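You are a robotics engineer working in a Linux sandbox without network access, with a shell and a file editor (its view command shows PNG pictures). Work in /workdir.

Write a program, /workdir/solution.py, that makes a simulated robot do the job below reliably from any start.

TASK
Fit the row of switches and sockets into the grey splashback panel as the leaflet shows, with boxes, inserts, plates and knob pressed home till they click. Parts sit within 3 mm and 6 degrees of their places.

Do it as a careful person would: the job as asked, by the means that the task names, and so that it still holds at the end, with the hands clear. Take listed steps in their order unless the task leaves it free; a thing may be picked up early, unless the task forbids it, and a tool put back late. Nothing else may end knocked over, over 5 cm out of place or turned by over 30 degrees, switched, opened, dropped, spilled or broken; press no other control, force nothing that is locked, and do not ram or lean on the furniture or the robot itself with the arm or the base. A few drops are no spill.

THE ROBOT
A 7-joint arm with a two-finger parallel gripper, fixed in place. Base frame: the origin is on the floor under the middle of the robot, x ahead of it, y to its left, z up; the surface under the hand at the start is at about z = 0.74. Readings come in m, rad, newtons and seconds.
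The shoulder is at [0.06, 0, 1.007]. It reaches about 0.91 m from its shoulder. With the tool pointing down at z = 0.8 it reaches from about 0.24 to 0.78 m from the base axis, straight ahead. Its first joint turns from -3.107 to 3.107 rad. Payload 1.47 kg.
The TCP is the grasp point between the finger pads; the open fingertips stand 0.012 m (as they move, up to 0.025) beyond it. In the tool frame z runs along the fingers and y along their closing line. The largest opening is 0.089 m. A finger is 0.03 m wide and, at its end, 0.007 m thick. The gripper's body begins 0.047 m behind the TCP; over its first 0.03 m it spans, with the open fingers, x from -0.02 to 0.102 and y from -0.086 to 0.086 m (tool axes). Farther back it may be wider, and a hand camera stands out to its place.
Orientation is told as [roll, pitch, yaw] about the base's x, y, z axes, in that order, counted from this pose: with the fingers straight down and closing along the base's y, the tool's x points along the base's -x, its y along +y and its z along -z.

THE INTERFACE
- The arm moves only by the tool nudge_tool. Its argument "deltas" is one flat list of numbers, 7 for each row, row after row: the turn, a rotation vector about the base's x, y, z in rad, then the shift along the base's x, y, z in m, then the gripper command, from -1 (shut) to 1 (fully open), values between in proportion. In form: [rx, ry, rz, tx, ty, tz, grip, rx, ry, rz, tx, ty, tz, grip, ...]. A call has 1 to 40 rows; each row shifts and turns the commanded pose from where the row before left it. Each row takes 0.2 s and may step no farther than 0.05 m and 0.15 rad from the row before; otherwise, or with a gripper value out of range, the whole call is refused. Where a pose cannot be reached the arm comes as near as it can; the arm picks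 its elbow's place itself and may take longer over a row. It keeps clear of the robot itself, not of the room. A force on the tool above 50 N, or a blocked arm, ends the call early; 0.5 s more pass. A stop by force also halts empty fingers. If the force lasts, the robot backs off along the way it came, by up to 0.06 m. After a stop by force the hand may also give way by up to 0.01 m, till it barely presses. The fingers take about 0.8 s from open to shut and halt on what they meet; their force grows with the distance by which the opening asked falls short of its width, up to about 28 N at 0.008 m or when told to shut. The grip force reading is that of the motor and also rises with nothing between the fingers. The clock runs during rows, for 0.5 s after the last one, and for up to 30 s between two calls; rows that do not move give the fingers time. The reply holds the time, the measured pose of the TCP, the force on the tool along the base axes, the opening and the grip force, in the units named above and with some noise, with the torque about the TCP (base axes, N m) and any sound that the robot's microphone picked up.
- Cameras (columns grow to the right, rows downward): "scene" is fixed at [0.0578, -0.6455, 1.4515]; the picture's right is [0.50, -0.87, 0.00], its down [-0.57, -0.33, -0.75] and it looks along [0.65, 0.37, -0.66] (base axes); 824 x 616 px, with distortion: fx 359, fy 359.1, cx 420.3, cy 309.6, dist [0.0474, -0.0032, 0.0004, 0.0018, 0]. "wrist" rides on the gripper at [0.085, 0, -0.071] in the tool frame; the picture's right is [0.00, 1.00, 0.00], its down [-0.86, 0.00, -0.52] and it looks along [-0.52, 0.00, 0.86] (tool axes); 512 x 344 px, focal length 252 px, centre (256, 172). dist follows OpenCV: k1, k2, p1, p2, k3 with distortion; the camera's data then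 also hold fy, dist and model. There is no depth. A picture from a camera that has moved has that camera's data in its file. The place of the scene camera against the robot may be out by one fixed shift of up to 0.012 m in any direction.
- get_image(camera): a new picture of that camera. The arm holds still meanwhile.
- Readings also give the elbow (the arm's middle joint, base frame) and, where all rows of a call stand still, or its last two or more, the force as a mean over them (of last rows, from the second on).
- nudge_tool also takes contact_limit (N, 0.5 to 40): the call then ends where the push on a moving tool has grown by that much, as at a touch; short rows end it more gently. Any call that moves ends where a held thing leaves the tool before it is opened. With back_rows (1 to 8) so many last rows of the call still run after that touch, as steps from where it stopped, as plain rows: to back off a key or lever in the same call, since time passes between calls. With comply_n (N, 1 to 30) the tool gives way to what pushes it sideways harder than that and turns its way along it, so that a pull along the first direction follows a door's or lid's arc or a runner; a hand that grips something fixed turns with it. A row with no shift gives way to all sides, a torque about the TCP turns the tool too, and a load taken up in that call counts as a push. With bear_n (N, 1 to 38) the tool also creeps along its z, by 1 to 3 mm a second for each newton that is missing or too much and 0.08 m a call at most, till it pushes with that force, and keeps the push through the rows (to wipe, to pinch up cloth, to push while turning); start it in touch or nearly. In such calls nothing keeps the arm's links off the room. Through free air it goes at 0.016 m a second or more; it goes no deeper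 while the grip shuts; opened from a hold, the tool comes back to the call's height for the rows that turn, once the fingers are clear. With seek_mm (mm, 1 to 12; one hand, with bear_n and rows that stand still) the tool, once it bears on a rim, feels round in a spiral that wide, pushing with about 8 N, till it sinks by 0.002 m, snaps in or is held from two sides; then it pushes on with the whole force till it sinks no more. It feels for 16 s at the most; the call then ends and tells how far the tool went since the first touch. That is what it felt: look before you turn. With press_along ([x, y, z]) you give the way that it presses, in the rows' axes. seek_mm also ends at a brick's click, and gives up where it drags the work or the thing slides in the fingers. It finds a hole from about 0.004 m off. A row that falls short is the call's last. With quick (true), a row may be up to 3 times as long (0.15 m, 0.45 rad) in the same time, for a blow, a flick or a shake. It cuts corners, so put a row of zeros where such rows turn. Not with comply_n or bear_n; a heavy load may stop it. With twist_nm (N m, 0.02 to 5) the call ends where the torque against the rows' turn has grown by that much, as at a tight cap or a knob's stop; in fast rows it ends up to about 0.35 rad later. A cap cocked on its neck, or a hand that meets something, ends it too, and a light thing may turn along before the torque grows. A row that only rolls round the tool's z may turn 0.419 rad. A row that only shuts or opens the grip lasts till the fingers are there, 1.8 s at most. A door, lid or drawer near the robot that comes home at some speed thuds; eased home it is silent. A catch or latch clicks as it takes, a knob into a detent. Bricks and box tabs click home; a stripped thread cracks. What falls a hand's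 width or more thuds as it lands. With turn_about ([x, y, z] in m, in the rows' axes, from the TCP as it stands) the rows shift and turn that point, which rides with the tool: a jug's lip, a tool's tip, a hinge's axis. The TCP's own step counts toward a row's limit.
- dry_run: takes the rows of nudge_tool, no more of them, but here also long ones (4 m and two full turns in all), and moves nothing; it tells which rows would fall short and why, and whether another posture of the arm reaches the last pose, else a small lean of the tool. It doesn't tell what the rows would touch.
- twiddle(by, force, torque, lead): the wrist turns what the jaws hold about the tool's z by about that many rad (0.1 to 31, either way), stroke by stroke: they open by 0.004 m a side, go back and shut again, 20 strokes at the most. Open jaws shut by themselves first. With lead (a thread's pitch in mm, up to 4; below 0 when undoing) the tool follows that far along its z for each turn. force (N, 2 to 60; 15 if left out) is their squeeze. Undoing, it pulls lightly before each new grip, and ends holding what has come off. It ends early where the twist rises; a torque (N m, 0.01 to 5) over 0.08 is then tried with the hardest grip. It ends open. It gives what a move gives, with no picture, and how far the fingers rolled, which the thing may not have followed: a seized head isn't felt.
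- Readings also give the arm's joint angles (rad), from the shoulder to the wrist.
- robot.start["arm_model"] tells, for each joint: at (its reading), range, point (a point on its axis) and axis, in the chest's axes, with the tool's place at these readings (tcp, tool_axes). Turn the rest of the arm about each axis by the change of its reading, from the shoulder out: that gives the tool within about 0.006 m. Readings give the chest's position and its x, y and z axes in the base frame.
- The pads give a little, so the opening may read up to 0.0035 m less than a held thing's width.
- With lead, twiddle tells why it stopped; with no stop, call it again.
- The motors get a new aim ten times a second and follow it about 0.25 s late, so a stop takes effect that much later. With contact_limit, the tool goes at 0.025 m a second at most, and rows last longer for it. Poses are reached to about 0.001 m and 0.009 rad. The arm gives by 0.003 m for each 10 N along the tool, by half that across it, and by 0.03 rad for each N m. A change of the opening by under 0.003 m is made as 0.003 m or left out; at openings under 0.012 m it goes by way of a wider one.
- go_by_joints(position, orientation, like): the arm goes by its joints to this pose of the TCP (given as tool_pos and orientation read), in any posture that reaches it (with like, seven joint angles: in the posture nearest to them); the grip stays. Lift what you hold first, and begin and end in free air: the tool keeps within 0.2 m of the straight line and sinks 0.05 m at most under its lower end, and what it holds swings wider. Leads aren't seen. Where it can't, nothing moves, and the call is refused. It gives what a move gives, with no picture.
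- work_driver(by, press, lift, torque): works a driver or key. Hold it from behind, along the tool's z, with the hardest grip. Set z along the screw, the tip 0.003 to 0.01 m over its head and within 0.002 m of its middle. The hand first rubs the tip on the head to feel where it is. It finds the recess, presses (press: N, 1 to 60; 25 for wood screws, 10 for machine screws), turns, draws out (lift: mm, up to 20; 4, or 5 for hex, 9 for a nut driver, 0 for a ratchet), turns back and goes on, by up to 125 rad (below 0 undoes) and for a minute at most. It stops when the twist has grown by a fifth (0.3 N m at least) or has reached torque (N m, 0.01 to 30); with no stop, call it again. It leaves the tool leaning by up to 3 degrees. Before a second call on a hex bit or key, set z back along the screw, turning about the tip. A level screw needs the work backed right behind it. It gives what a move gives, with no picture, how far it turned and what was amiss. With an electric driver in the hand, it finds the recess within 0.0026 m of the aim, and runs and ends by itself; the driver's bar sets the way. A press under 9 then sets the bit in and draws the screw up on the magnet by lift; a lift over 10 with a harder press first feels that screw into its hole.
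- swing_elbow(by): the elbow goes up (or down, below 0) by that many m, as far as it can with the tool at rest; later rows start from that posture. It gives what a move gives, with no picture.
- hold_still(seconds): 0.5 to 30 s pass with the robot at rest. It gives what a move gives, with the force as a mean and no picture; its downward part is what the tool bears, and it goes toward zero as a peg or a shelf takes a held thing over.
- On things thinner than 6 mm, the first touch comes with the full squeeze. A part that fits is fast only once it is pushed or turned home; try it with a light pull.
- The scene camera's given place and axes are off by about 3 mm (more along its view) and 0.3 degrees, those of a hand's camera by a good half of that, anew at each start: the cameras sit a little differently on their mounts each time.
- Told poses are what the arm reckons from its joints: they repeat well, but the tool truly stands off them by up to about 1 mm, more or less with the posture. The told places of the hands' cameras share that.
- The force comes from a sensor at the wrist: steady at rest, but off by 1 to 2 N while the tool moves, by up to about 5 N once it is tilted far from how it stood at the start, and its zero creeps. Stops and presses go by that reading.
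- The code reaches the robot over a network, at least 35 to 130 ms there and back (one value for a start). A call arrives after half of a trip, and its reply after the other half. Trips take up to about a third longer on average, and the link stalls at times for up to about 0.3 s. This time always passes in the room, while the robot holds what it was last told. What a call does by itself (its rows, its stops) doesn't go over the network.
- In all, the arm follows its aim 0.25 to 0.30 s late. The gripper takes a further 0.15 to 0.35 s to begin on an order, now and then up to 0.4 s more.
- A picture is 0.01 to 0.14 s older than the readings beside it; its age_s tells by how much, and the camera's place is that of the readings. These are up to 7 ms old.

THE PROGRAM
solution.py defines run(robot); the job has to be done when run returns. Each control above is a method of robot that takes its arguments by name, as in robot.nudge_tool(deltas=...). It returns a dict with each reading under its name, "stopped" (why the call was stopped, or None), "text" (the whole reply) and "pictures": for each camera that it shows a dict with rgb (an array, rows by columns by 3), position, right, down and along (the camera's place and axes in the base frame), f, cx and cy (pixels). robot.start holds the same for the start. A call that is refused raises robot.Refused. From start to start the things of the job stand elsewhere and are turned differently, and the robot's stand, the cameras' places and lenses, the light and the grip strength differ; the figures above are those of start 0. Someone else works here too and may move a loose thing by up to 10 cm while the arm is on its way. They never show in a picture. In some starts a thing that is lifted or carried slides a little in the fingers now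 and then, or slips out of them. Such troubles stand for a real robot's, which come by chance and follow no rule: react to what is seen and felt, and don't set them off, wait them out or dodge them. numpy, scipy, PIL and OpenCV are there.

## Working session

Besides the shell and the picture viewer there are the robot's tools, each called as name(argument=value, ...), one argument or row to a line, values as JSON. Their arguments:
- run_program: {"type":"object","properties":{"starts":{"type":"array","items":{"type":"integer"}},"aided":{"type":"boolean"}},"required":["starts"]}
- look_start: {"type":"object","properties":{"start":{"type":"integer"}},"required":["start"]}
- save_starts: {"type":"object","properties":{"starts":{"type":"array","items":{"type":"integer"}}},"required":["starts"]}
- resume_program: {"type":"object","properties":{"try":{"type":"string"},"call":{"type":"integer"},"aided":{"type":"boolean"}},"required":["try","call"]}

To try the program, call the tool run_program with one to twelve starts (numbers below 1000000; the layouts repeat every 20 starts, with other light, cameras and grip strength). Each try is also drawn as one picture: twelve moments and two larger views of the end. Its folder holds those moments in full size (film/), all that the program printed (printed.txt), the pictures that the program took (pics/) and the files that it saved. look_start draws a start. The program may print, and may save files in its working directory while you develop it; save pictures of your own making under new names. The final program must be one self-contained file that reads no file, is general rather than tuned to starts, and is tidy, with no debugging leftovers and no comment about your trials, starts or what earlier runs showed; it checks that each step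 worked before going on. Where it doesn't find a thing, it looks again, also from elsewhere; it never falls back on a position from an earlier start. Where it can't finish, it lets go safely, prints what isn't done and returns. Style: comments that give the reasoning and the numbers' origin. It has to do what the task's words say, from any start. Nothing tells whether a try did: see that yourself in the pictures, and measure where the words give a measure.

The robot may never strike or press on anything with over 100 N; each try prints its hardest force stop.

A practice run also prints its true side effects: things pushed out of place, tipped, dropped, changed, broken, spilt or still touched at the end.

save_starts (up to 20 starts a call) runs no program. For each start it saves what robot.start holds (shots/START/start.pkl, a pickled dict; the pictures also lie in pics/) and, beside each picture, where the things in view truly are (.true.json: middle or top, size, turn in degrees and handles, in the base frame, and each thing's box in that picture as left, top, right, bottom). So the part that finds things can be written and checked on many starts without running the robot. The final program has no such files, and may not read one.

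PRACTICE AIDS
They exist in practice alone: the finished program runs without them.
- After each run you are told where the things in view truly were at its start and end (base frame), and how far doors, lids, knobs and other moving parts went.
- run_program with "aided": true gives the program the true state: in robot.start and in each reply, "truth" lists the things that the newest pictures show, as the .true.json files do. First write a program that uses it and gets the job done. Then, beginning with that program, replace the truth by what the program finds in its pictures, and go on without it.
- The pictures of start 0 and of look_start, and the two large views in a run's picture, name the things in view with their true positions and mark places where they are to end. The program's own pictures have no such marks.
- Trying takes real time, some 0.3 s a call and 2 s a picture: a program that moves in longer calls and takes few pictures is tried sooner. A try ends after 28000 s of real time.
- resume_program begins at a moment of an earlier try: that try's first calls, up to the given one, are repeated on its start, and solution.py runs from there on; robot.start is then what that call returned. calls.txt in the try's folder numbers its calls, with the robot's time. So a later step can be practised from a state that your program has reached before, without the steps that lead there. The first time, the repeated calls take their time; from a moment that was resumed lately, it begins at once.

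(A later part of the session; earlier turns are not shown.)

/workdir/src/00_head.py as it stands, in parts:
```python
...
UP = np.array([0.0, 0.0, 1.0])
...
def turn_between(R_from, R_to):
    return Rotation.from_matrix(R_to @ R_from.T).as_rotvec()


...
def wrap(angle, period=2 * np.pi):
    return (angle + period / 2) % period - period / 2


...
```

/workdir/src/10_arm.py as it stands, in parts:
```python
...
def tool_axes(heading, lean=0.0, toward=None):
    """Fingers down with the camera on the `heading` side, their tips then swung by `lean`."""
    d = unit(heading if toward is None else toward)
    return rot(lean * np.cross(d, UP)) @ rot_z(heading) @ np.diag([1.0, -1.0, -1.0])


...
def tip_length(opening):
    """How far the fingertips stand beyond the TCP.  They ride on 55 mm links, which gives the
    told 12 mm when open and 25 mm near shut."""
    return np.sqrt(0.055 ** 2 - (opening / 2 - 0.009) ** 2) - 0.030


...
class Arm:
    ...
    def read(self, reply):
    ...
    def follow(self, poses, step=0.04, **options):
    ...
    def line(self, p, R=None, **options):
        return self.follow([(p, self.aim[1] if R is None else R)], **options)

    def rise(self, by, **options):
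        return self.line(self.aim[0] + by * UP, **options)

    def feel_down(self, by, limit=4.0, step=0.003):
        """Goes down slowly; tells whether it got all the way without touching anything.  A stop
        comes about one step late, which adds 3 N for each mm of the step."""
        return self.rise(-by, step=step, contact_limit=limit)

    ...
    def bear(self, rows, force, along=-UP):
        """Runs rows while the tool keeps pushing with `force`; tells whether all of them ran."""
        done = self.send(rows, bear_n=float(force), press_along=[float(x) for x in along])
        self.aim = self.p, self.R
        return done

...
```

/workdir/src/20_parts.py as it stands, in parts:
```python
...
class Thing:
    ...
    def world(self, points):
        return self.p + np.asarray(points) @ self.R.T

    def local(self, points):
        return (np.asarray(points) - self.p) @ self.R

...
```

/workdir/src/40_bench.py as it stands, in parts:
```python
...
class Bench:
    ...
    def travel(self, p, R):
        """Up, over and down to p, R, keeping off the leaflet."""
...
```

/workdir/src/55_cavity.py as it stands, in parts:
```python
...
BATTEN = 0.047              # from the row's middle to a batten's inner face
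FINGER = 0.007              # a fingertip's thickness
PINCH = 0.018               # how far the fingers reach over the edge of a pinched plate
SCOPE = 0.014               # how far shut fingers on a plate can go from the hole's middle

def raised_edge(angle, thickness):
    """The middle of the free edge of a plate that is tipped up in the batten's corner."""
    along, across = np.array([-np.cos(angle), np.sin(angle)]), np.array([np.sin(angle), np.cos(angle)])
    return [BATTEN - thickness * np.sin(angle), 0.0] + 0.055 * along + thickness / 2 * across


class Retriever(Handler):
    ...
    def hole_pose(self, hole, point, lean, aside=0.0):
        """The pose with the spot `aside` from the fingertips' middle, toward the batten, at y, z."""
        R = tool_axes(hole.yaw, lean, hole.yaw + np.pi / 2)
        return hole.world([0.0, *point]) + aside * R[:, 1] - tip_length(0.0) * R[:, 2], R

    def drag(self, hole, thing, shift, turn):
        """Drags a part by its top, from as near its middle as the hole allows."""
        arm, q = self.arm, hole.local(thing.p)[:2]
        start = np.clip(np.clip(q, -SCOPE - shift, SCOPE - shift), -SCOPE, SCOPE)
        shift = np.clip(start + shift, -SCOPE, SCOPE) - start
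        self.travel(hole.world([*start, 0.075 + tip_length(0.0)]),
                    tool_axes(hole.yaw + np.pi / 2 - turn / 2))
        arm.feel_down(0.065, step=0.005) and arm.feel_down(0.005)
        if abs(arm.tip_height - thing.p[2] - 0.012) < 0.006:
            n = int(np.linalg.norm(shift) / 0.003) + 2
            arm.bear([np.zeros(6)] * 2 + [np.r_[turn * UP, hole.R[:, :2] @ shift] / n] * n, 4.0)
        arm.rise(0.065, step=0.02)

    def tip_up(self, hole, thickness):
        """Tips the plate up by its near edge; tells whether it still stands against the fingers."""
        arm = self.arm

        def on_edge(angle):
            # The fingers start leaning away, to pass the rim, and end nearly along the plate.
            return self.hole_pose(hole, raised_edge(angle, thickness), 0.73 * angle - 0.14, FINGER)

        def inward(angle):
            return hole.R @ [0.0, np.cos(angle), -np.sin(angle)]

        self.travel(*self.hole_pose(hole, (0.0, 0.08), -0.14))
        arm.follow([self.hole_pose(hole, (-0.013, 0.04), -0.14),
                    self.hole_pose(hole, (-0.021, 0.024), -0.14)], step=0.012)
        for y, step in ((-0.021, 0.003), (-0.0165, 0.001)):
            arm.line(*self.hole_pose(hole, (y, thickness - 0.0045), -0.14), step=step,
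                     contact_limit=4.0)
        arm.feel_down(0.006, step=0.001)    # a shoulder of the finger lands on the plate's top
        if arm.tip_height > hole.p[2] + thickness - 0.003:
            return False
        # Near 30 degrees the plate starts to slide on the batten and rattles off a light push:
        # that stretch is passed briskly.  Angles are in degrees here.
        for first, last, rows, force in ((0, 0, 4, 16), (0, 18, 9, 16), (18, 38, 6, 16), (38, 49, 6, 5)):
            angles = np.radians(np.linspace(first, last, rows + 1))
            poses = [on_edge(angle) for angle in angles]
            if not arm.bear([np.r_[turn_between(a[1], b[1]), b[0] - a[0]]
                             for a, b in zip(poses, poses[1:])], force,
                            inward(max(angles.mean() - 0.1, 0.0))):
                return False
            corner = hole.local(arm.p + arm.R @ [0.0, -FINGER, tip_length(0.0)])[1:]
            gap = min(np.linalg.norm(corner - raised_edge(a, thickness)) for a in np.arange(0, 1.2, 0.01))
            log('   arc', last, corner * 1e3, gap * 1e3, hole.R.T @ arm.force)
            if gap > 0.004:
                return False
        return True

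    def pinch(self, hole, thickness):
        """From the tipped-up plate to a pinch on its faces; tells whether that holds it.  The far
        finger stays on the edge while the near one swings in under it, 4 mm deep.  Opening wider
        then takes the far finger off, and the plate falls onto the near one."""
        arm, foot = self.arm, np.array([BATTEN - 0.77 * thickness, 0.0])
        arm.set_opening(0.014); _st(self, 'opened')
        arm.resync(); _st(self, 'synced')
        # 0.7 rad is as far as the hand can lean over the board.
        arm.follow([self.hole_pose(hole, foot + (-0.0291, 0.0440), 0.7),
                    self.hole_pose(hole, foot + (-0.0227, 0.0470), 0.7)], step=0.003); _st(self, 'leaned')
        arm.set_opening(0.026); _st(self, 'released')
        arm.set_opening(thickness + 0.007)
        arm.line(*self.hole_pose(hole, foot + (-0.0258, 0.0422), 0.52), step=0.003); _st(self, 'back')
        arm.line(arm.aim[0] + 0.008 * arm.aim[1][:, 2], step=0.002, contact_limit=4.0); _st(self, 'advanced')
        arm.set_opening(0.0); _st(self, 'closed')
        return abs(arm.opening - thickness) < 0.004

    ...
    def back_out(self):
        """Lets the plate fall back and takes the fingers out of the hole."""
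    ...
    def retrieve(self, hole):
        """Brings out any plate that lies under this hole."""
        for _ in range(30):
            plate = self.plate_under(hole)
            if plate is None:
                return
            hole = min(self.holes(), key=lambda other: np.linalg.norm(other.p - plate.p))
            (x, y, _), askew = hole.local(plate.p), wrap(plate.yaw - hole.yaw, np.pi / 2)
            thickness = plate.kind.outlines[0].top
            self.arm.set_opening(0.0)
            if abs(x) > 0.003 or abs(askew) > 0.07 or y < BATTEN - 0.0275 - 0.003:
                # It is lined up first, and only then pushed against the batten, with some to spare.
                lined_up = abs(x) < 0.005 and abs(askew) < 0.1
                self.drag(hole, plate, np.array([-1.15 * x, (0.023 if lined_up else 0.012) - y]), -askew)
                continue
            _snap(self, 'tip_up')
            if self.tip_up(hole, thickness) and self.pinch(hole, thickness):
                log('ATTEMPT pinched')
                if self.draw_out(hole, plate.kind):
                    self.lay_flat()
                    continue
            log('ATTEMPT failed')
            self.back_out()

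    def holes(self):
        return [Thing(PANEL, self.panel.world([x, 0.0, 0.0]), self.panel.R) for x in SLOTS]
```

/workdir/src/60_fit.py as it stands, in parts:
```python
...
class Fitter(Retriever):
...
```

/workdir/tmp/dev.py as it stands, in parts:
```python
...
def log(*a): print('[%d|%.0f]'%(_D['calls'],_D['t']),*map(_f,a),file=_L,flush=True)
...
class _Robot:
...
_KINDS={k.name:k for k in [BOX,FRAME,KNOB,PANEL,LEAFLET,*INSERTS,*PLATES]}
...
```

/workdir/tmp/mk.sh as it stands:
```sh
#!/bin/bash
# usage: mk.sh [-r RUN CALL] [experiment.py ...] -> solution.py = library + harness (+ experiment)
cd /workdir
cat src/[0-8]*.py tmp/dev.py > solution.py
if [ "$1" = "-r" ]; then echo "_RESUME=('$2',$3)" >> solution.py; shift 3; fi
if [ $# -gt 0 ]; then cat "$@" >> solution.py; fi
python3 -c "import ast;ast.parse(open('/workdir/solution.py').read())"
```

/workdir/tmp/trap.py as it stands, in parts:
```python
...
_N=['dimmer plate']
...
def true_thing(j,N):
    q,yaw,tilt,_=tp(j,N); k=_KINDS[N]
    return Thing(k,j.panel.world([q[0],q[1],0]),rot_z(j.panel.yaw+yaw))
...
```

```bash
cd /workdir && python3 - <<'E'
p='src/55_cavity.py'; s=open(p).read()
a=s.index('    def drag('); b=s.index('    def tip_up(')
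s=s[:a]+'''    def drag(self, hole, thing, shift, turn):
        """Drags a part by its top, from as near its middle as the hole allows.  Twisted on the
        spot it would stay behind; while it slides to and fro it turns along easily."""
        arm, q = self.arm, hole.local(thing.p)[:2]
        start = np.clip(np.clip(q, -SCOPE - shift, SCOPE - shift), -SCOPE, SCOPE)
        sways = int(abs(turn) / 0.25 + 0.75)
        share = np.linspace(0, 1, 8 + 8 * sways)
        path = np.clip(start + np.outer(share, shift)
                       + np.outer(np.sin(2 * np.pi * sways * share), [0.005, 0.0]), -SCOPE, SCOPE)
        self.travel(hole.world([*start, 0.075 + tip_length(0.0)]),
                    tool_axes(hole.yaw + np.pi / 2 - turn / 2))
        arm.feel_down(0.065, step=0.005) and arm.feel_down(0.005)
        if abs(arm.tip_height - thing.p[2] - 0.012) < 0.006:
            arm.bear([np.zeros(6)] * 2 + [np.r_[turn * UP / len(share), hole.R[:, :2] @ step]
                                          for step in np.diff(path, axis=0)], 4.0)
        arm.rise(0.065, step=0.02)

'''+s[b:]
a=s.index('    def tip_up('); b=s.index('    def pinch(')
s=s[:a]+'''    def tip_up(self, hole, thickness):
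        """Tips the plate up by its near edge; tells whether it still stands against the fingers."""
        arm = self.arm
        self.travel(*self.hole_pose(hole, (0.0, 0.08), -0.14))
        arm.follow([self.hole_pose(hole, (-0.013, 0.04), -0.14),
                    self.hole_pose(hole, (-0.021, 0.024), -0.14)], step=0.012)
        for y, step in ((-0.021, 0.003), (-0.0165, 0.001)):
            arm.line(*self.hole_pose(hole, (y, thickness - 0.0045), -0.14), step=step,
                     contact_limit=4.0)
        arm.feel_down(0.006, step=0.001)    # a shoulder of the finger lands on the plate's top
        if arm.tip_height > hole.p[2] + thickness - 0.003:
            return False
        last = RAISING[0][:2]
        for *stance, rows, force in RAISING:
            stances, last = np.radians(np.linspace(last, stance, rows + 1)), stance
            poses = [self.hole_pose(hole, raised_edge(angle, thickness), lean, FINGER)
                     for angle, lean in stances]
            slope = max(stances[:, 0].mean() - 0.1, 0.0)
            if not arm.bear([np.r_[turn_between(a[1], b[1]), b[0] - a[0]]
                             for a, b in zip(poses, poses[1:])], force,
                            hole.R @ [0.0, np.cos(slope), -np.sin(slope)]):
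                return False
            corner = hole.local(arm.p + arm.R @ [0.0, -FINGER, tip_length(0.0)])[1:]
            gap, angle = min((np.linalg.norm(corner - raised_edge(a, thickness)), a) for a in np.arange(0, 1.2, 0.01))
            log('   arc', stance, corner * 1e3, 'gap %.1f angle %.0f' % (gap * 1e3, np.degrees(angle)), hole.R.T @ arm.force)
            if gap > 0.004 or np.linalg.norm(arm.force) < 1.5:
                return False
        return True

'''+s[b:]
s=s.replace("FINGER = 0.007              # a fingertip's thickness","FINGER = 0.0055             # a fingertip's thickness at its rounded end")
s=s.replace('''

def raised_edge''','''RAISING = [(0, -8, 4, 10), (18, -1, 9, 10), (30, -13, 9, 10), (42, -24, 9, 8), (46, 0, 6, 6), (49, 28, 6, 5)]


def raised_edge''',1)
s=s.replace("np.array([-1.15 * x, (0.023 if lined_up else 0.012) - y])","np.array([-1.1 * x, (0.023 if lined_up else 0.008) - y])")
open(p,'w').write(s)
E
cat > tmp/e31.py <<'E'
def run(robot):
    j=Fitter(_Robot(robot)); arm=j.arm; P=j.panel
    name,i=_CASE; _N[0]=name; hole=j.holes()[i]; T=_KINDS[name].outlines[0].top; n=0
    for _ in range(25):
        t=true_thing(j,name); x,y,_=hole.local(t.p); a=wrap(t.yaw-hole.yaw,np.pi/2); log('plate %.0f %.0f %.0f'%(x*1e3,y*1e3,np.degrees(a)))
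        if abs(x)>0.0035 or abs(a)>0.07 or y<0.0165:
            ok=abs(x)<0.005 and abs(a)<0.1; j.drag(hole,t,np.array([-1.1*x,(0.023 if ok else 0.008)-y]),-a); continue
        log('ATTEMPT',j.tip_up(hole,T)); j.back_out(); n+=1
        if n==_COUNT: break
_CASE=('socket plate',2); _COUNT=5
E
tmp/mk.sh -r 061_start193 128 tmp/trap.py tmp/e31.py
```

```text
(no output)
```

resume_program(
  try="061_start193",
  call=128,
  aided=true,
)

```text
start 193: the program ran to its end; ended at 392 s after 81 calls; force stops 1, the hardest at 50 N; side effects: none; picture: runs/067_start193/film.png
truly, at the start (base frame, m): cover frame middle [0.383, -0.13, 0.746], turned -97.0 degrees; flush box middle [0.632, -0.026, 0.758], turned -3.0 degrees; flush box middle [0.364, 0.11, 0.758], turned -17.0 degrees; flush box middle [0.507, 0.099, 0.758], turned -102.0 degrees; flush box middle [0.498, 0.195, 0.758], turned 4.0 degrees; red light switch insert middle [0.474, -0.429, 0.758], turned -3.0 degrees; blue dimmer insert middle [0.622, -0.433, 0.766], turned 14.0 degrees; black socket insert middle [0.364, -0.49, 0.758], turned -94.0 degrees; green aerial insert middle [0.362, -0.668, 0.758], turned -25.0 degrees; rocker plate middle [0.458, -0.621, 0.748], turned -84.0 degrees; dimmer plate middle [0.627, -0.202, 0.746], turned -6.0 degrees; socket plate middle [0.52, -0.212, 0.748], turned 108.0 degrees; aerial plate middle [0.443, 0.315, 0.748], turned -38.0 degrees; dimmer knob middle [0.671, -0.531, 0.747], turned -117.0 degrees
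truly, at the end (base frame, m): cover frame middle [0.383, -0.13, 0.746], turned -97.0 degrees; flush box middle [0.632, -0.026, 0.758], turned -3.0 degrees; flush box middle [0.364, 0.11, 0.758], turned -17.0 degrees; flush box middle [0.507, 0.099, 0.758], turned -102.0 degrees; flush box middle [0.498, 0.195, 0.758], turned 4.0 degrees; red light switch insert middle [0.474, -0.429, 0.758], turned -3.0 degrees; blue dimmer insert middle [0.622, -0.433, 0.766], turned 14.0 degrees; black socket insert middle [0.364, -0.49, 0.758], turned -94.0 degrees; green aerial insert middle [0.362, -0.668, 0.758], turned -25.0 degrees; rocker plate middle [0.458, -0.621, 0.748], turned -84.0 degrees; dimmer plate middle [0.627, -0.202, 0.746], turned -6.0 degrees; socket plate middle [0.531, -0.207, 0.748], turned 90.0 degrees; aerial plate middle [0.443, 0.315, 0.748], turned -38.0 degrees; dimmer knob middle [0.671, -0.531, 0.747], turned -117.0 degrees; leaflet middle [0.815, -0.093, 0.873], turned -93.0 degrees
```

```bash
cd /workdir && tmp/L "" . 130
```

```text
[129|0] plate -0 19 1
[135|254]    arc [0, -8] [-10.4   8.8] gap 2.3 angle 2 [ -3.3 -13.    6.4]
[136|257]    arc [18, -1] [-7.8 22.6] gap 0.2 angle 16 [-1.7 -9.5  1.7]
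[137|259] STOPPED nudge_tool stopped in row 9: the force on the tool passed its limit at 50 N (the readings are from after the sto
[137|259] ATTEMPT False
[140|262] plate -0 19 -2
[146|272]    arc [0, -8] [-9.4  9.4] gap 1.2 angle 2 [ -1.3 -10.4   4.7]
[147|274]    arc [18, -1] [-6.7 23.5] gap 1.1 angle 17 [-0.2 -9.3  1.5]
[148|277]    arc [30, -13] [-1.4 37.1] gap 1.2 angle 35 [-0.3 -7.1  3.6]
[149|279]    arc [42, -24] [ 5.7 46.7] gap 0.2 angle 50 [ 0.9 -3.1  3.3]
[150|281]    arc [46, 0] [10.1 48.7] gap 1.1 angle 56 [ 0.  -5.1  6.2]
[151|283]    arc [49, 28] [12.9 51.7] gap 0.2 angle 60 [-0.2 -3.4  5.8]
[151|283] ATTEMPT True
[154|286] plate -1 15 0
[159|298] plate -0 20 0
[165|310]    arc [0, -8] [-9.6  9.1] gap 1.4 angle 2 [ -1.1 -10.7   4.4]
[166|313]    arc [18, -1] [-6.2 24.3] gap 1.4 angle 18 [  0.3 -10.8   2.4]
[167|315]    arc [30, -13] [ 1.4 36.5] gap 3.9 angle 36 [ 0.2  0.3 -0.1]
[167|315] ATTEMPT False
[170|318] plate 1 20 0
[176|328]    arc [0, -8] [-9.1  9.4] gap 0.9 angle 2 [ -1.7 -11.1   7.1]
[177|331]    arc [18, -1] [-6.5 23.1] gap 1.4 angle 17 [ -0.1 -10.2   1.8]
[178|333]    arc [30, -13] [ 1.6 35.2] gap 4.8 angle 35 [ 0.1  0.1 -0.1]
[178|333] ATTEMPT False
[181|336] plate 4 19 1
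[186|348] plate 4 20 0
[191|357] plate 4 20 0
[196|365] plate 3 20 0
[202|378]    arc [0, -8] [-9.2  9.5] gap 1.0 angle 2 [ -1.8 -11.    6.3]
[203|381]    arc [18, -1] [-6.6 22.8] gap 1.4 angle 17 [  0.3 -10.9   1.4]
[204|383]    arc [30, -13] [-2.2 36.7] gap 0.8 angle 34 [ 0.2 -7.2  3.9]
[205|386]    arc [42, -24] [ 5.1 45.9] gap 0.5 angle 48 [-0.1 -3.8  3.9]
[206|388]    arc [46, 0] [ 9.6 48.2] gap 1.3 angle 54 [-0.8 -6.1  7.1]
[207|390]    arc [49, 28] [11.5 50.8] gap 0.2 angle 58 [-0.4 -3.4  4.9]
[207|390] ATTEMPT True
```

```bash
cd /workdir; wc -l src/*.py; cat src/00_head.py src/10_arm.py src/20_parts.py
```

```text
   60 src/00_head.py
  187 src/10_arm.py
  178 src/20_parts.py
  281 src/30_vision.py
   59 src/35_measure.py
  164 src/40_bench.py
  183 src/50_handle.py
  173 src/55_cavity.py
  192 src/60_fit.py
 1477 total
"""Fit a row of four switches and sockets into the splashback panel, as its leaflet shows.

Everything is found with the hand camera.  The panel is fixed, so it is measured once, from
several sides, which also calibrates the camera's mount.  Each loose part is then looked at just
before it is gripped, measured again in the fingers above its place, lowered by feel, pressed
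home and checked.  Lengths are in m, angles in rad, forces in N, all in the base frame unless
said otherwise.
"""
from collections import namedtuple
from itertools import product

import cv2
import numpy as np
from scipy.spatial import Delaunay
from scipy.spatial.transform import Rotation

UP = np.array([0.0, 0.0, 1.0])


def rot(vector):
    return Rotation.from_rotvec(vector).as_matrix()


def rot_z(angle):
    c, s = np.cos(angle), np.sin(angle)
    return np.array([[c, -s, 0.0], [s, c, 0.0], [0.0, 0.0, 1.0]])


def turn_between(R_from, R_to):
    return Rotation.from_matrix(R_to @ R_from.T).as_rotvec()


def unit(angle):
    return np.array([np.cos(angle), np.sin(angle), 0.0])


def wrap(angle, period=2 * np.pi):
    return (angle + period / 2) % period - period / 2


def at_height(p, z):
    return np.array([p[0], p[1], z])


class Trouble(Exception):
    """A step did not come out as it should."""


class Missing(Trouble):
    """A part is not to be found, or cannot be got at."""


class Dropped(Trouble):
    """A part has left the fingers."""

    def __init__(self, thing):
        super().__init__(f"the {thing.kind.name} slipped out of the fingers")
        self.thing = thing


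# ---------------------------------------------------------------------------------------------
# The arm.  Link lengths are those of robot.start["arm_model"].
# ---------------------------------------------------------------------------------------------
SHOULDER = np.array([0.06, 0.0, 1.007])
ARM_LENGTH = 0.649          # shoulder to wrist joint with the elbow straight
HAND_LENGTH = 0.247         # wrist joint to TCP along the tool's z ...
HAND_OFFSET = 0.076         # ... and across it
TWIST_LIMIT = 2.9           # the last joint ends at 3.05 either way
MAX_OPENING = 0.0889
CAMERA_AT = np.array([0.085, 0.0, -0.071])
CAMERA_ALONG = np.array([-0.5176, 0.0, 0.8556])
ZERO_ORIENTATION = np.diag([-1.0, 1.0, -1.0])


def tool_axes(heading, lean=0.0, toward=None):
    """Fingers down with the camera on the `heading` side, their tips then swung by `lean`."""
    d = unit(heading if toward is None else toward)
    return rot(lean * np.cross(d, UP)) @ rot_z(heading) @ np.diag([1.0, -1.0, -1.0])


def azimuth(p):
    return np.arctan2(p[1] - SHOULDER[1], p[0] - SHOULDER[0])


def radius(p):
    return np.hypot(p[0] - SHOULDER[0], p[1] - SHOULDER[1])


def to_polar(p, R):
    """A pose as azimuth, radius, height, lean (2) and twist: what is safe to interpolate,
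    since the arm then swings round its stand and never winds its last joint past the end."""
    az = azimuth(p)
    local = rot_z(-az) @ R
    axis = np.cross(-UP, local[:, 2])
    lean = axis / np.sinc(np.arccos(np.clip(-local[2, 2], -1, 1)) / np.pi)
    x = rot(-lean) @ local[:, 0]
    return np.array([az, radius(p), p[2], lean[0], lean[1], np.arctan2(x[1], x[0])])


def from_polar(c):
    p = at_height(SHOULDER + c[1] * unit(c[0]), c[2])
    return p, rot_z(c[0]) @ rot([c[3], c[4], 0.0]) @ tool_axes(c[5])


def reachable(p, R, spare=0.008):
    wrist = p - HAND_LENGTH * R[:, 2] - SHOULDER
    along = wrist @ R[:, 2]
    across = np.linalg.norm(wrist - along * R[:, 2])
    return (np.hypot(along, across - HAND_OFFSET) < ARM_LENGTH - spare
            and min(radius(p), np.hypot(*wrist[:2])) > 0.24 and abs(to_polar(p, R)[5]) < TWIST_LIMIT)


def tip_length(opening):
    """How far the fingertips stand beyond the TCP.  They ride on 55 mm links, which gives the
    told 12 mm when open and 25 mm near shut."""
    return np.sqrt(0.055 ** 2 - (opening / 2 - 0.009) ** 2) - 0.030


def hand_points(opening):
    """Points on the outside of the fingers, the housing and the camera, in the tool's axes.
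    A finger is 7 mm thick at its tip and, with its link, 0.45 mm thicker for each mm behind."""
    tip, points = tip_length(opening), []
    for side in (-1, 1):
        for x in np.linspace(-0.015, 0.015, 5):
            points.append((x, side * opening / 2, tip))
            points += [(x, side * (opening / 2 + 0.007 + 0.45 * back), tip - back)
                       for back in (0.0, 0.01, 0.02, 0.03, 0.04, 0.05, 0.065, 0.08)]
    for x, half, z in ((-0.027, 0.052, -0.047), (0.027, 0.052, -0.047), (-0.056, 0.04, -0.08),
                       (-0.056, 0.04, -0.12), (0.07, 0.022, -0.06), (0.102, 0.022, -0.062),
                       (0.113, 0.022, -0.095), (0.06, 0.05, -0.16)):
        points += [(x, y, z) for y in np.linspace(-half, half, 5)]
    return np.array(points)


class Arm:
    """Moves to absolute poses.  The robot only takes steps, so the pose aimed at is kept here."""

    def __init__(self, robot):
        self.robot = robot
        self.grip = 1.0
        self.clicks = 0                 # catches heard to take, less those heard to let go
        self.read(robot.start)
        self.aim = self.p, self.R

    def read(self, reply):
        self.reply = reply
        self.p = np.array(reply["tool_pos"])
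        self.R = Rotation.from_euler("xyz", reply["orientation"]).as_matrix() @ ZERO_ORIENTATION
        self.opening = reply["opening"]
        self.force = np.array(reply["contact_force"])
        heard = str(reply.get("heard"))
        self.clicks += heard.count("snap") + heard.count("click") - heard.count("pop")

    @property
    def tip_height(self):
        return self.p[2] + tip_length(self.opening) * self.R[2, 2]

    def send(self, rows, **options):
        """Runs rows of (turn, shift); tells whether all of them ran."""
        for first in range(0, len(rows), 40):
            deltas = [float(x) for row in rows[first:first + 40] for x in (*row, self.grip)]
            self.read(self.robot.nudge_tool(deltas=deltas, **options))
            if self.reply["stopped"]:
                self.aim = self.p, self.R
                return False
        # Where the arm stands further from the aim than its load explains, the aim is wrong.
        give = 0.0015 + 0.0005 * np.linalg.norm(self.force)
        if (np.linalg.norm(self.p - self.aim[0]) > give
                or np.linalg.norm(turn_between(self.R, self.aim[1])) > 12 * give):
            self.aim = self.p, self.R
        return True

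    def follow(self, poses, step=0.04, **options):
        rows = []
        for p, R in poses:
            shift, turn = p - self.aim[0], turn_between(self.aim[1], R)
            n = int(max(np.linalg.norm(shift) / step, np.linalg.norm(turn) / 0.14)) + 1
            rows += [np.r_[turn, shift] / n] * n
            self.aim = p, R
        return self.send(rows, **options)

    def line(self, p, R=None, **options):
        return self.follow([(p, self.aim[1] if R is None else R)], **options)

    def rise(self, by, **options):
        return self.line(self.aim[0] + by * UP, **options)

    def feel_down(self, by, limit=4.0, step=0.003):
        """Goes down slowly; tells whether it got all the way without touching anything.  A stop
        comes about one step late, which adds 3 N for each mm of the step."""
        return self.rise(-by, step=step, contact_limit=limit)

    def settle(self, p, R):
        """Takes out what the arm is off by.  Its motors move in steps of about 0.5 mm."""
        for attempt in range(4):
            self.aim = self.p, self.R if attempt == 0 else R
            if not self.line(p, R, step=0.015) or np.linalg.norm((p - self.p)[:2]) < 0.0004:
                break

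    def press(self, forces, done):
        """Pushes down with one force after the other until done(); gives the tips' height then.
        The arm gives up to 0.55 mm for each newton, and a quarter of that outward: so the push
        slants inward, and its aim is taken back at the end."""
        along = -UP - 0.23 * unit(azimuth(self.p))
        for force in forces:
            self.send([np.zeros(6)] * 4, bear_n=force, press_along=[float(x) for x in along])
            log('    bear', force, self.tip_height, self.force)
            if done():
                break
        height = self.tip_height
        self.send([np.r_[0, 0, 0, -0.00055 * max(self.force[2], 0.0) * along] / 3] * 3)
        self.aim = self.p, self.R
        return height

    def bear(self, rows, force, along=-UP):
        """Runs rows while the tool keeps pushing with `force`; tells whether all of them ran."""
        done = self.send(rows, bear_n=float(force), press_along=[float(x) for x in along])
        self.aim = self.p, self.R
        return done

    def resync(self):
        self.send([np.r_[0, 0, 0, 0, 0, 1e-4]] * 2)
        self.aim = self.p, self.R

    def rub(self, radius):
        """Drags what is under the fingertips round a circle.  Friction keeps the push sideways
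        to about the 4 N that they bear with, which is too little to unseat anything."""
        path = [np.zeros(3)] * 3 + [radius * unit(a) for a in np.linspace(0, 2 * np.pi, 13)]
        self.send([np.r_[0, 0, 0, b - a] for a, b in zip(path, path[1:] + path[:1])], bear_n=4.0)
        self.aim = self.p, self.R

    def set_opening(self, opening):
        grip = float(np.clip(2 * opening / MAX_OPENING - 1, -1, 1))
        if grip != self.grip:
            self.grip = grip
            self.send([np.zeros(6)])

    def unwind(self, p):
        """Takes the plain posture at p: elbow up, camera outward, last joint in mid range."""
        R = tool_axes(azimuth(p))
        orientation = Rotation.from_matrix(R @ ZERO_ORIENTATION).as_euler("xyz")
        self.read(self.robot.go_by_joints(
            position=[float(x) for x in p], orientation=[float(x) for x in orientation],
            like=[float(azimuth(p)), 0.0, 0.0, 1.9, 0.0, 1.3, 0.0]))
        self.aim = self.p, self.R


# ---------------------------------------------------------------------------------------------
# The parts.  Sizes are those of the kit (standard 71 mm pitch, 68 mm holes, 55 mm plates).
# A part's origin is the middle of its underside; fitted, its x runs along the row to the right.
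# ---------------------------------------------------------------------------------------------
TABLE = 0.74
PANEL_HEIGHT = 0.057        # a 12 mm board on 45 mm battens
SLOTS = 0.071 * np.array([-1.5, -0.5, 0.5, 1.5])

# Mixes of R, G, B that are higher on a thing than round it.
WHITE, DARK = (0.0, 0.3, 0.7), (-0.3, -0.4, -0.3)
RED, GREEN, BLUE = (1.0, -1.0, 0.0), (-1.0, 1.0, 0.0), (-1.0, 0.0, 1.0)
METAL, BRASS = (-0.7, 0.0, 1.0), (1.0, 0.0, -1.0)


def flat_distance(q, half):
    """From points to a circle or rectangle round the origin; below zero inside it."""
    if np.isscalar(half):
        return np.hypot(q[..., 0], q[..., 1]) - half
    x, y = np.abs(q[..., 0]) - half[0], np.abs(q[..., 1]) - half[1]
    return np.hypot(np.maximum(x, 0), np.maximum(y, 0)) + np.minimum(np.maximum(x, y), 0)


def ground_grid(centre, span, cell, z):
    ticks = cell * np.arange(-int(span / cell), int(span / cell) + 1)
    return np.stack(np.meshgrid(centre[0] + ticks, centre[1] + ticks, [z]), -1)[:, :, 0]


class Outline:
    """The upright wall of a solid (or of a hole in it), as points with outward normals."""

    def __init__(self, half, foot, top, mix, hole=False, x=0.0, slope=0.0, spacing=0.004):
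        self.half, self.top, self.mix, self.hole = half, top, mix, hole
        self.middle = np.array([x, 0.0, 0.0])
        if np.isscalar(half):
            angles = np.linspace(0, 2 * np.pi, max(int(2 * np.pi * half / spacing), 32), False)
            normals = np.c_[np.cos(angles), np.sin(angles)]
            points = half * normals
        else:
            points, normals = [], []
            for n in np.array([[1, 0], [0, 1], [-1, 0], [0, -1]]):
                t = n[::-1]
                length = abs(t @ half) - 0.003          # corners are blurred: keep off them
                for s in np.linspace(-length, length, int(2 * length / spacing) + 1):
                    points.append(n * half + s * t)
                    normals.append(n)
        self.feet = np.c_[points, np.full(len(points), foot)] + self.middle
        self.tops = np.c_[self.feet[:, :2], top + slope * self.feet[:, 1]]
        self.normals = np.c_[np.array(normals) * (-1 if hole else 1), np.zeros(len(points))]

    def distance(self, q):
        return flat_distance(q - self.middle, self.half) * (-1 if self.hole else 1)


class Face:
    """The marks on a part's top, which tell what it is and which way round it lies: spots of
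    (x, y, radius or half sides) in which `mix` is high, within `half` of the middle."""

    def __init__(self, half, z, mix, spots):
        grid = ground_grid((0, 0), 0.028, 0.0015, z).reshape(-1, 3)
        self.points, self.mix = grid[flat_distance(grid, half) < 0], mix
        gap = np.min([flat_distance(self.points - [x, y, 0], size) for x, y, size in spots], 0)
        self.pattern = np.clip(0.5 - gap / 0.004, 0, 1)     # soft, as the pictures are


# How a part is fitted.  It is gripped over `width` with the fingertips `tips` above its
# underside, which they must leave free for what it goes into.  That underside may land on the rim
# of its place at height `rim` above the bench, is past that at `caught`, is let go at `release`
# and ends up at `seat`.  It is pressed home, fingers `spread` apart, on a face `pad` above it.
Fit = namedtuple("Fit", "width tips rim caught release seat spread pad")


class Kind:
    """What is known of a kind of part.  `half` is its radius or its half sides, `colour` the
    class of its top, `ways` how many of its four quarter turns fit its place."""

    def __init__(self, name, half, height, colour, outlines, face=None, ways=4, fit=None):
        self.name, self.half, self.height, self.fit = name, half, height, fit
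        self.colour, self.outlines, self.face, self.ways = colour, outlines, face, ways
        self.round = np.isscalar(half)
        self.repeats = np.pi / 2 if self.round or half[0] == half[1] else np.pi


def insert_kind(colour, mix, top, marks=None):
    face = marks and Face((0.018, 0.018), 0.036, *marks)
    return Kind(colour + " insert", (0.035, 0.035), 0.036 if marks else 0.052, colour,
                [Outline((0.0207, 0.0207), 0.0265, top, mix),
                 Outline((0.0349, 0.0349), 0.0246, 0.026, METAL)], face, 2 if marks else 4,
                Fit(0.0415, 0.028, 0.059, 0.053, 0.0365, 0.035, 0.0 if marks else 0.015, 0.0362))


def plate_kind(name, top, face, ways, slope=0.0, rim=0.0713, spread=0.0):
    return Kind(name + " plate", (0.0275, 0.0275), top + 0.0275 * slope, "white",
                [Outline((0.0274, 0.0274), 0.0005, top, WHITE, slope=slope)], face, ways,
                Fit(0.055, 0.0065, rim, 0.0699, 0.0653, 0.064, spread, top))


def pair(x, radius):
    return [(-x, 0.0, radius), (x, 0.0, radius)]


PANEL = Kind("panel", (0.18, 0.07), PANEL_HEIGHT, "slate",
             [Outline((0.18, 0.07), 0.045, PANEL_HEIGHT, BLUE, spacing=0.008)]
             + [Outline(0.0337, 0.045, PANEL_HEIGHT, BLUE, hole=True, x=x, spacing=0.006)
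                for x in SLOTS])
BOX = Kind("box", 0.035, 0.037, "orange", [Outline(0.035, 0.036, 0.037, RED)],
           fit=Fit(0.0695, 0.022, 0.057, 0.025, 0.023, 0.0217, 0.0, 0.0035))
# Held by its rim a box swings at a touch, and let fall askew it can slip right through its hole.
# So it is fitted from inside: fingertips on its floor, knuckles spread against its mouth.  These
# are the openings with which the fingers go in, at which they halt, and that is asked of them.
BOX_ENTRY, BOX_HOLD, BOX_SPREAD = 0.024, 0.0325, 0.04
INSERTS = [insert_kind("red", RED, 0.036, (WHITE, [(0.0, 0.0, (0.0135, 0.0063))])),
           insert_kind("blue", BLUE, 0.036),
           insert_kind("black", DARK, 0.035, (BRASS, pair(0.0095, 0.004))),
           insert_kind("green", GREEN, 0.035, (WHITE, pair(0.012, 0.005)))]
FRAME = Kind("cover frame", (0.1475, 0.041), 0.012, "white",
             [Outline((0.1477, 0.0412), 0.001, 0.012, WHITE, spacing=0.008)]
             + [Outline((0.028, 0.028), 0.004, 0.012, WHITE, hole=True, x=x, spacing=0.008)
                for x in SLOTS], ways=2,
             fit=Fit(0.015, 0.0075, 0.072, 0.068, 0.0655, 0.057, 0.0, 0.012))
PLATES = [plate_kind("rocker", 0.0138, Face((0.024, 0.024), 0.0135, RED,
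                                            [(0.0, -0.02, (0.006, 0.0015))]), 1, slope=0.045),
          plate_kind("dimmer", 0.0125, Face((0.023, 0.023), 0.0125, DARK, [(0.0, 0.0, 0.004)]), 4,
                     rim=0.08, spread=0.015),
          plate_kind("socket", 0.0153, Face(0.014, 0.0085, DARK, pair(0.0095, 0.0025)), 2),
          plate_kind("aerial", 0.0153, Face((0.023, 0.023), 0.0153, DARK, pair(0.012, 0.0063)), 2)]
KNOB = Kind("knob", 0.016, 0.015, "white", [Outline(0.0158, 0.0005, 0.014, WHITE)],
            fit=Fit(0.0315, 0.003, 0.087, 0.084, 0.0783, 0.077, 0.0, 0.0148))
# From close by the knob's wall mirrors the bench, and only its top disc has clear edges.
CLOSE_UP = {KNOB: Kind("knob", 0.016, 0.015, "white", [Outline(0.0145, 0.0145, 0.015, WHITE)])}
# The leaflet is an A3 sheet on a stand.  All that lies behind it counts as part of it.
LEAFLET = Kind("leaflet", (0.22, 0.16), 0.005, "white", [])
LEAFLET_SLOPE = np.radians(60)


class Thing:
    """A part of some kind at some pose."""

    def __init__(self, kind, p, R):
        self.kind, self.p, self.R = kind, np.array(p, float), R
        self.visible = 0.0      # the share of its outline that the last picture showed,
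        self.match = 0.0        # the share of that which lay on an edge,
        self.likeness = 0.0     # and how like this kind its top looked

    @property
    def score(self):
        return self.match * min(self.likeness / 0.7, 1.0) * (0.8 + 0.2 * self.visible)

    @property
    def yaw(self):
        return np.arctan2(self.R[1, 0], self.R[0, 0])

    def world(self, points):
        return self.p + np.asarray(points) @ self.R.T

    def local(self, points):
        return (np.asarray(points) - self.p) @ self.R

    def moved(self, p, R):
        """Where it is when the frame that its pose is told in stands at p, R."""
        return Thing(self.kind, p + R @ self.p, R @ self.R)

    def seen_from(self, p, R):
        return Thing(self.kind, (self.p - p) @ R, R.T @ self.R)

    def corners(self):
        half = np.ones(2) * self.kind.half
        count = 2 + int(half[0] / 0.02)
        return self.world([(x, y, 0.0) for x in np.linspace(-half[0], half[0], count)
                           for y in (-half[1], 0.0, half[1])])

    def distance(self, points):
        """From points to the prism round this thing; below zero inside it."""
        q = self.local(points)
        flat = flat_distance(q, self.kind.half)
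        above = q[..., 2] - self.kind.height
        return np.where(above > 0, np.hypot(np.maximum(flat, 0), above), flat)
```

```bash
cd /workdir; cat src/55_cavity.py
```

```text
# ---------------------------------------------------------------------------------------------
# A plate may lie under the board, between the battens.  The open hand does not pass a hole, so
# the shut fingers drag the plate against the far batten and tip it up there, like a coin in a
# corner, till its edge stands in the hole and can be pinched.  Poses are told in the hole's
# cross-section: y toward that batten, z up from the bench, lean of the fingertips toward it.
# ---------------------------------------------------------------------------------------------
BATTEN = 0.047              # from the row's middle to a batten's inner face
FINGER = 0.0055             # a fingertip's thickness at its rounded end
PINCH = 0.018               # how far the fingers reach over the edge of a pinched plate
SCOPE = 0.014               # how far shut fingers on a plate can go from the hole's middle
RAISING = [(0, -8, 4, 10), (18, -1, 9, 10), (30, -13, 9, 10), (42, -24, 9, 8), (46, 0, 6, 6), (49, 28, 6, 5)]


def raised_edge(angle, thickness):
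    """The middle of the free edge of a plate that is tipped up in the batten's corner."""
    along, across = np.array([-np.cos(angle), np.sin(angle)]), np.array([np.sin(angle), np.cos(angle)])
    return [BATTEN - thickness * np.sin(angle), 0.0] + 0.055 * along + thickness / 2 * across


class Retriever(Handler):
    def view_into(self, hole):
        """A picture from straight above a hole, of which only the inside counts."""
        R = tool_axes(hole.yaw + np.pi / 2, 0.35)
        self.arm.set_opening(MAX_OPENING)
        self.travel(hole.world([0.0, -0.012, 0.185]) - R @ CAMERA_AT, R)
        view = self.look()
        for z in (0.045, PANEL_HEIGHT):
            rim = hole.world([at_height(0.0322 * unit(a), z) for a in np.arange(0, 2 * np.pi, 0.1)])
            view.clear *= cv2.fillConvexPoly(np.zeros_like(view.clear),
                                             np.round(view.project(rim)).astype(np.int32), 1.0)
        return view

    def plate_under(self, hole):
        """The plate that lies under a hole, or None.  The rim hides much of it, so it counts as
        there if nearly all of its outline that does show lies on edges."""
        view = self.view_into(hole)
        rough = view.fit(view.place_near(PLATES[-1], hole.p, np.arange(0, np.pi / 2, 0.06), 0.038))
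        plate = view.identify(rough, PLATES)
        log('  under', plate.kind.name, plate.match, plate.visible, plate.likeness, hole.local(plate.p) * 1e3, _err(plate) if plate.match > 0.5 else '')
        return plate if plate.match > 0.75 * np.clip(plate.visible / 0.6, 0.6, 1.0) else None

    def hole_pose(self, hole, point, lean, aside=0.0):
        """The pose with the spot `aside` from the fingertips' middle, toward the batten, at y, z."""
        R = tool_axes(hole.yaw, lean, hole.yaw + np.pi / 2)
        return hole.world([0.0, *point]) + aside * R[:, 1] - tip_length(0.0) * R[:, 2], R

    def drag(self, hole, thing, shift, turn):
        """Drags a part by its top, from as near its middle as the hole allows.  Twisted on the
        spot it would stay behind; while it slides to and fro it turns along easily."""
        arm, q = self.arm, hole.local(thing.p)[:2]
        start = np.clip(np.clip(q, -SCOPE - shift, SCOPE - shift), -SCOPE, SCOPE)
        sways = int(abs(turn) / 0.25 + 0.75)
        share = np.linspace(0, 1, 8 + 8 * sways)
        path = np.clip(start + np.outer(share, shift)
                       + np.outer(np.sin(2 * np.pi * sways * share), [0.005, 0.0]), -SCOPE, SCOPE)
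        self.travel(hole.world([*start, 0.075 + tip_length(0.0)]),
                    tool_axes(hole.yaw + np.pi / 2 - turn / 2))
        arm.feel_down(0.065, step=0.005) and arm.feel_down(0.005)
        if abs(arm.tip_height - thing.p[2] - 0.012) < 0.006:
            arm.bear([np.zeros(6)] * 2 + [np.r_[turn * UP / len(share), hole.R[:, :2] @ step]
                                          for step in np.diff(path, axis=0)], 4.0)
        arm.rise(0.065, step=0.02)

    def tip_up(self, hole, thickness):
        """Tips the plate up by its near edge; tells whether it still stands against the fingers."""
        arm = self.arm
        self.travel(*self.hole_pose(hole, (0.0, 0.08), -0.14))
        arm.follow([self.hole_pose(hole, (-0.013, 0.04), -0.14),
                    self.hole_pose(hole, (-0.021, 0.024), -0.14)], step=0.012)
        for y, step in ((-0.021, 0.003), (-0.0165, 0.001)):
            arm.line(*self.hole_pose(hole, (y, thickness - 0.0045), -0.14), step=step,
                     contact_limit=4.0)
        arm.feel_down(0.006, step=0.001)    # a shoulder of the finger lands on the plate's top
        if arm.tip_height > hole.p[2] + thickness - 0.003:
            return False
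        last = RAISING[0][:2]
        for *stance, rows, force in RAISING:
            stances, last = np.radians(np.linspace(last, stance, rows + 1)), stance
            poses = [self.hole_pose(hole, raised_edge(angle, thickness), lean, FINGER)
                     for angle, lean in stances]
            slope = max(stances[:, 0].mean() - 0.1, 0.0)
            if not arm.bear([np.r_[turn_between(a[1], b[1]), b[0] - a[0]]
                             for a, b in zip(poses, poses[1:])], force,
                            hole.R @ [0.0, np.cos(slope), -np.sin(slope)]):
                return False
            corner = hole.local(arm.p + arm.R @ [0.0, -FINGER, tip_length(0.0)])[1:]
            gap, angle = min((np.linalg.norm(corner - raised_edge(a, thickness)), a) for a in np.arange(0, 1.2, 0.01))
            log('   arc', stance, corner * 1e3, 'gap %.1f angle %.0f' % (gap * 1e3, np.degrees(angle)), hole.R.T @ arm.force)
            if gap > 0.004 or np.linalg.norm(arm.force) < 1.5:
                return False
        return True

    def pinch(self, hole, thickness):
        """From the tipped-up plate to a pinch on its faces; tells whether that holds it.  The far
        finger stays on the edge while the near one swings in under it, 4 mm deep.  Opening wider
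        then takes the far finger off, and the plate falls onto the near one."""
        arm, foot = self.arm, np.array([BATTEN - 0.77 * thickness, 0.0])
        arm.set_opening(0.014); _st(self, 'opened')
        arm.resync(); _st(self, 'synced')
        # 0.7 rad is as far as the hand can lean over the board.
        arm.follow([self.hole_pose(hole, foot + (-0.0291, 0.0440), 0.7),
                    self.hole_pose(hole, foot + (-0.0227, 0.0470), 0.7)], step=0.003); _st(self, 'leaned')
        arm.set_opening(0.026); _st(self, 'released')
        arm.set_opening(thickness + 0.007)
        arm.line(*self.hole_pose(hole, foot + (-0.0258, 0.0422), 0.52), step=0.003); _st(self, 'back')
        arm.line(arm.aim[0] + 0.008 * arm.aim[1][:, 2], step=0.002, contact_limit=4.0); _st(self, 'advanced')
        arm.set_opening(0.0); _st(self, 'closed')
        return abs(arm.opening - thickness) < 0.004

    def draw_out(self, hole, kind):
        """Draws the pinched plate out along itself; tells whether it came."""
        arm, thickness = self.arm, kind.outlines[0].top
        clear = arm.aim[0] + hole.R @ [0.0, -0.005, 0.004]
        free = arm.follow([(clear, arm.aim[1]), (clear - 0.065 * arm.aim[1][:, 2], arm.aim[1])],
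                          step=0.005, contact_limit=8.0); _st(self, 'drawn')
        if not free or abs(arm.opening - thickness) > 0.004:
            return False
        self.held = Thing(kind, [0.0, -thickness / 2, tip_length(thickness) + 0.0275 - PINCH],
                          np.array([[-1.0, 0.0, 0.0], [0.0, 0.0, 1.0], [0.0, 1.0, 0.0]]))
        self.hold = arm.opening
        return True

    def lay_flat(self):
        """Stands the pinched plate on its far edge, with the hand leaning as far as is safe; the
        lower finger then lets the near edge down and slips out from under it."""
        arm, lean = self.arm, 0.8
        heading = np.arctan2(arm.R[1, 0], arm.R[0, 0])
        arm.line(arm.aim[0] + 0.01 * UP, tool_axes(heading, lean, heading + np.pi / 2))
        spot, self.held = self.set_down(), None; _st(self, 'down')
        arm.set_opening(self.hold + 0.012)
        back = -at_height(arm.R[:, 2], 0.0) / np.sin(lean)
        low = arm.aim[0] + 0.018 * back - (arm.tip_height - spot[2] - 0.021) * UP
        arm.follow([(low, arm.aim[1]), (low + 0.015 * back, arm.aim[1])], step=0.004); _st(self, 'out')
        arm.rise(0.03)
        arm.set_opening(MAX_OPENING)
        self.notice(self.look_down(azimuth(spot), radius(spot)), spot, 0.16)

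    def back_out(self):
        """Lets the plate fall back and takes the fingers out of the hole."""
        arm = self.arm
        self.held, arm.aim = None, (arm.p, arm.R)
        if arm.opening > 0.003:
            arm.set_opening(arm.opening + 0.005)
        arm.line(arm.p - 0.03 * arm.R[:, 2], step=0.006)
        arm.set_opening(0.0)
        arm.rise(0.04)

    def retrieve(self, hole):
        """Brings out any plate that lies under this hole."""
        for _ in range(30):
            plate = self.plate_under(hole)
            if plate is None:
                return
            hole = min(self.holes(), key=lambda other: np.linalg.norm(other.p - plate.p))
            (x, y, _), askew = hole.local(plate.p), wrap(plate.yaw - hole.yaw, np.pi / 2)
            thickness = plate.kind.outlines[0].top
            self.arm.set_opening(0.0)
            if abs(x) > 0.003 or abs(askew) > 0.07 or y < BATTEN - 0.0275 - 0.003:
                # It is lined up first, and only then pushed against the batten, with some to spare.
                lined_up = abs(x) < 0.005 and abs(askew) < 0.1
                self.drag(hole, plate, np.array([-1.1 * x, (0.023 if lined_up else 0.008) - y]), -askew)
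                continue
            _snap(self, 'tip_up')
            if self.tip_up(hole, thickness) and self.pinch(hole, thickness):
                log('ATTEMPT pinched')
                if self.draw_out(hole, plate.kind):
                    self.lay_flat()
                    continue
            log('ATTEMPT failed')
            self.back_out()

    def holes(self):
        return [Thing(PANEL, self.panel.world([x, 0.0, 0.0]), self.panel.R) for x in SLOTS]
```

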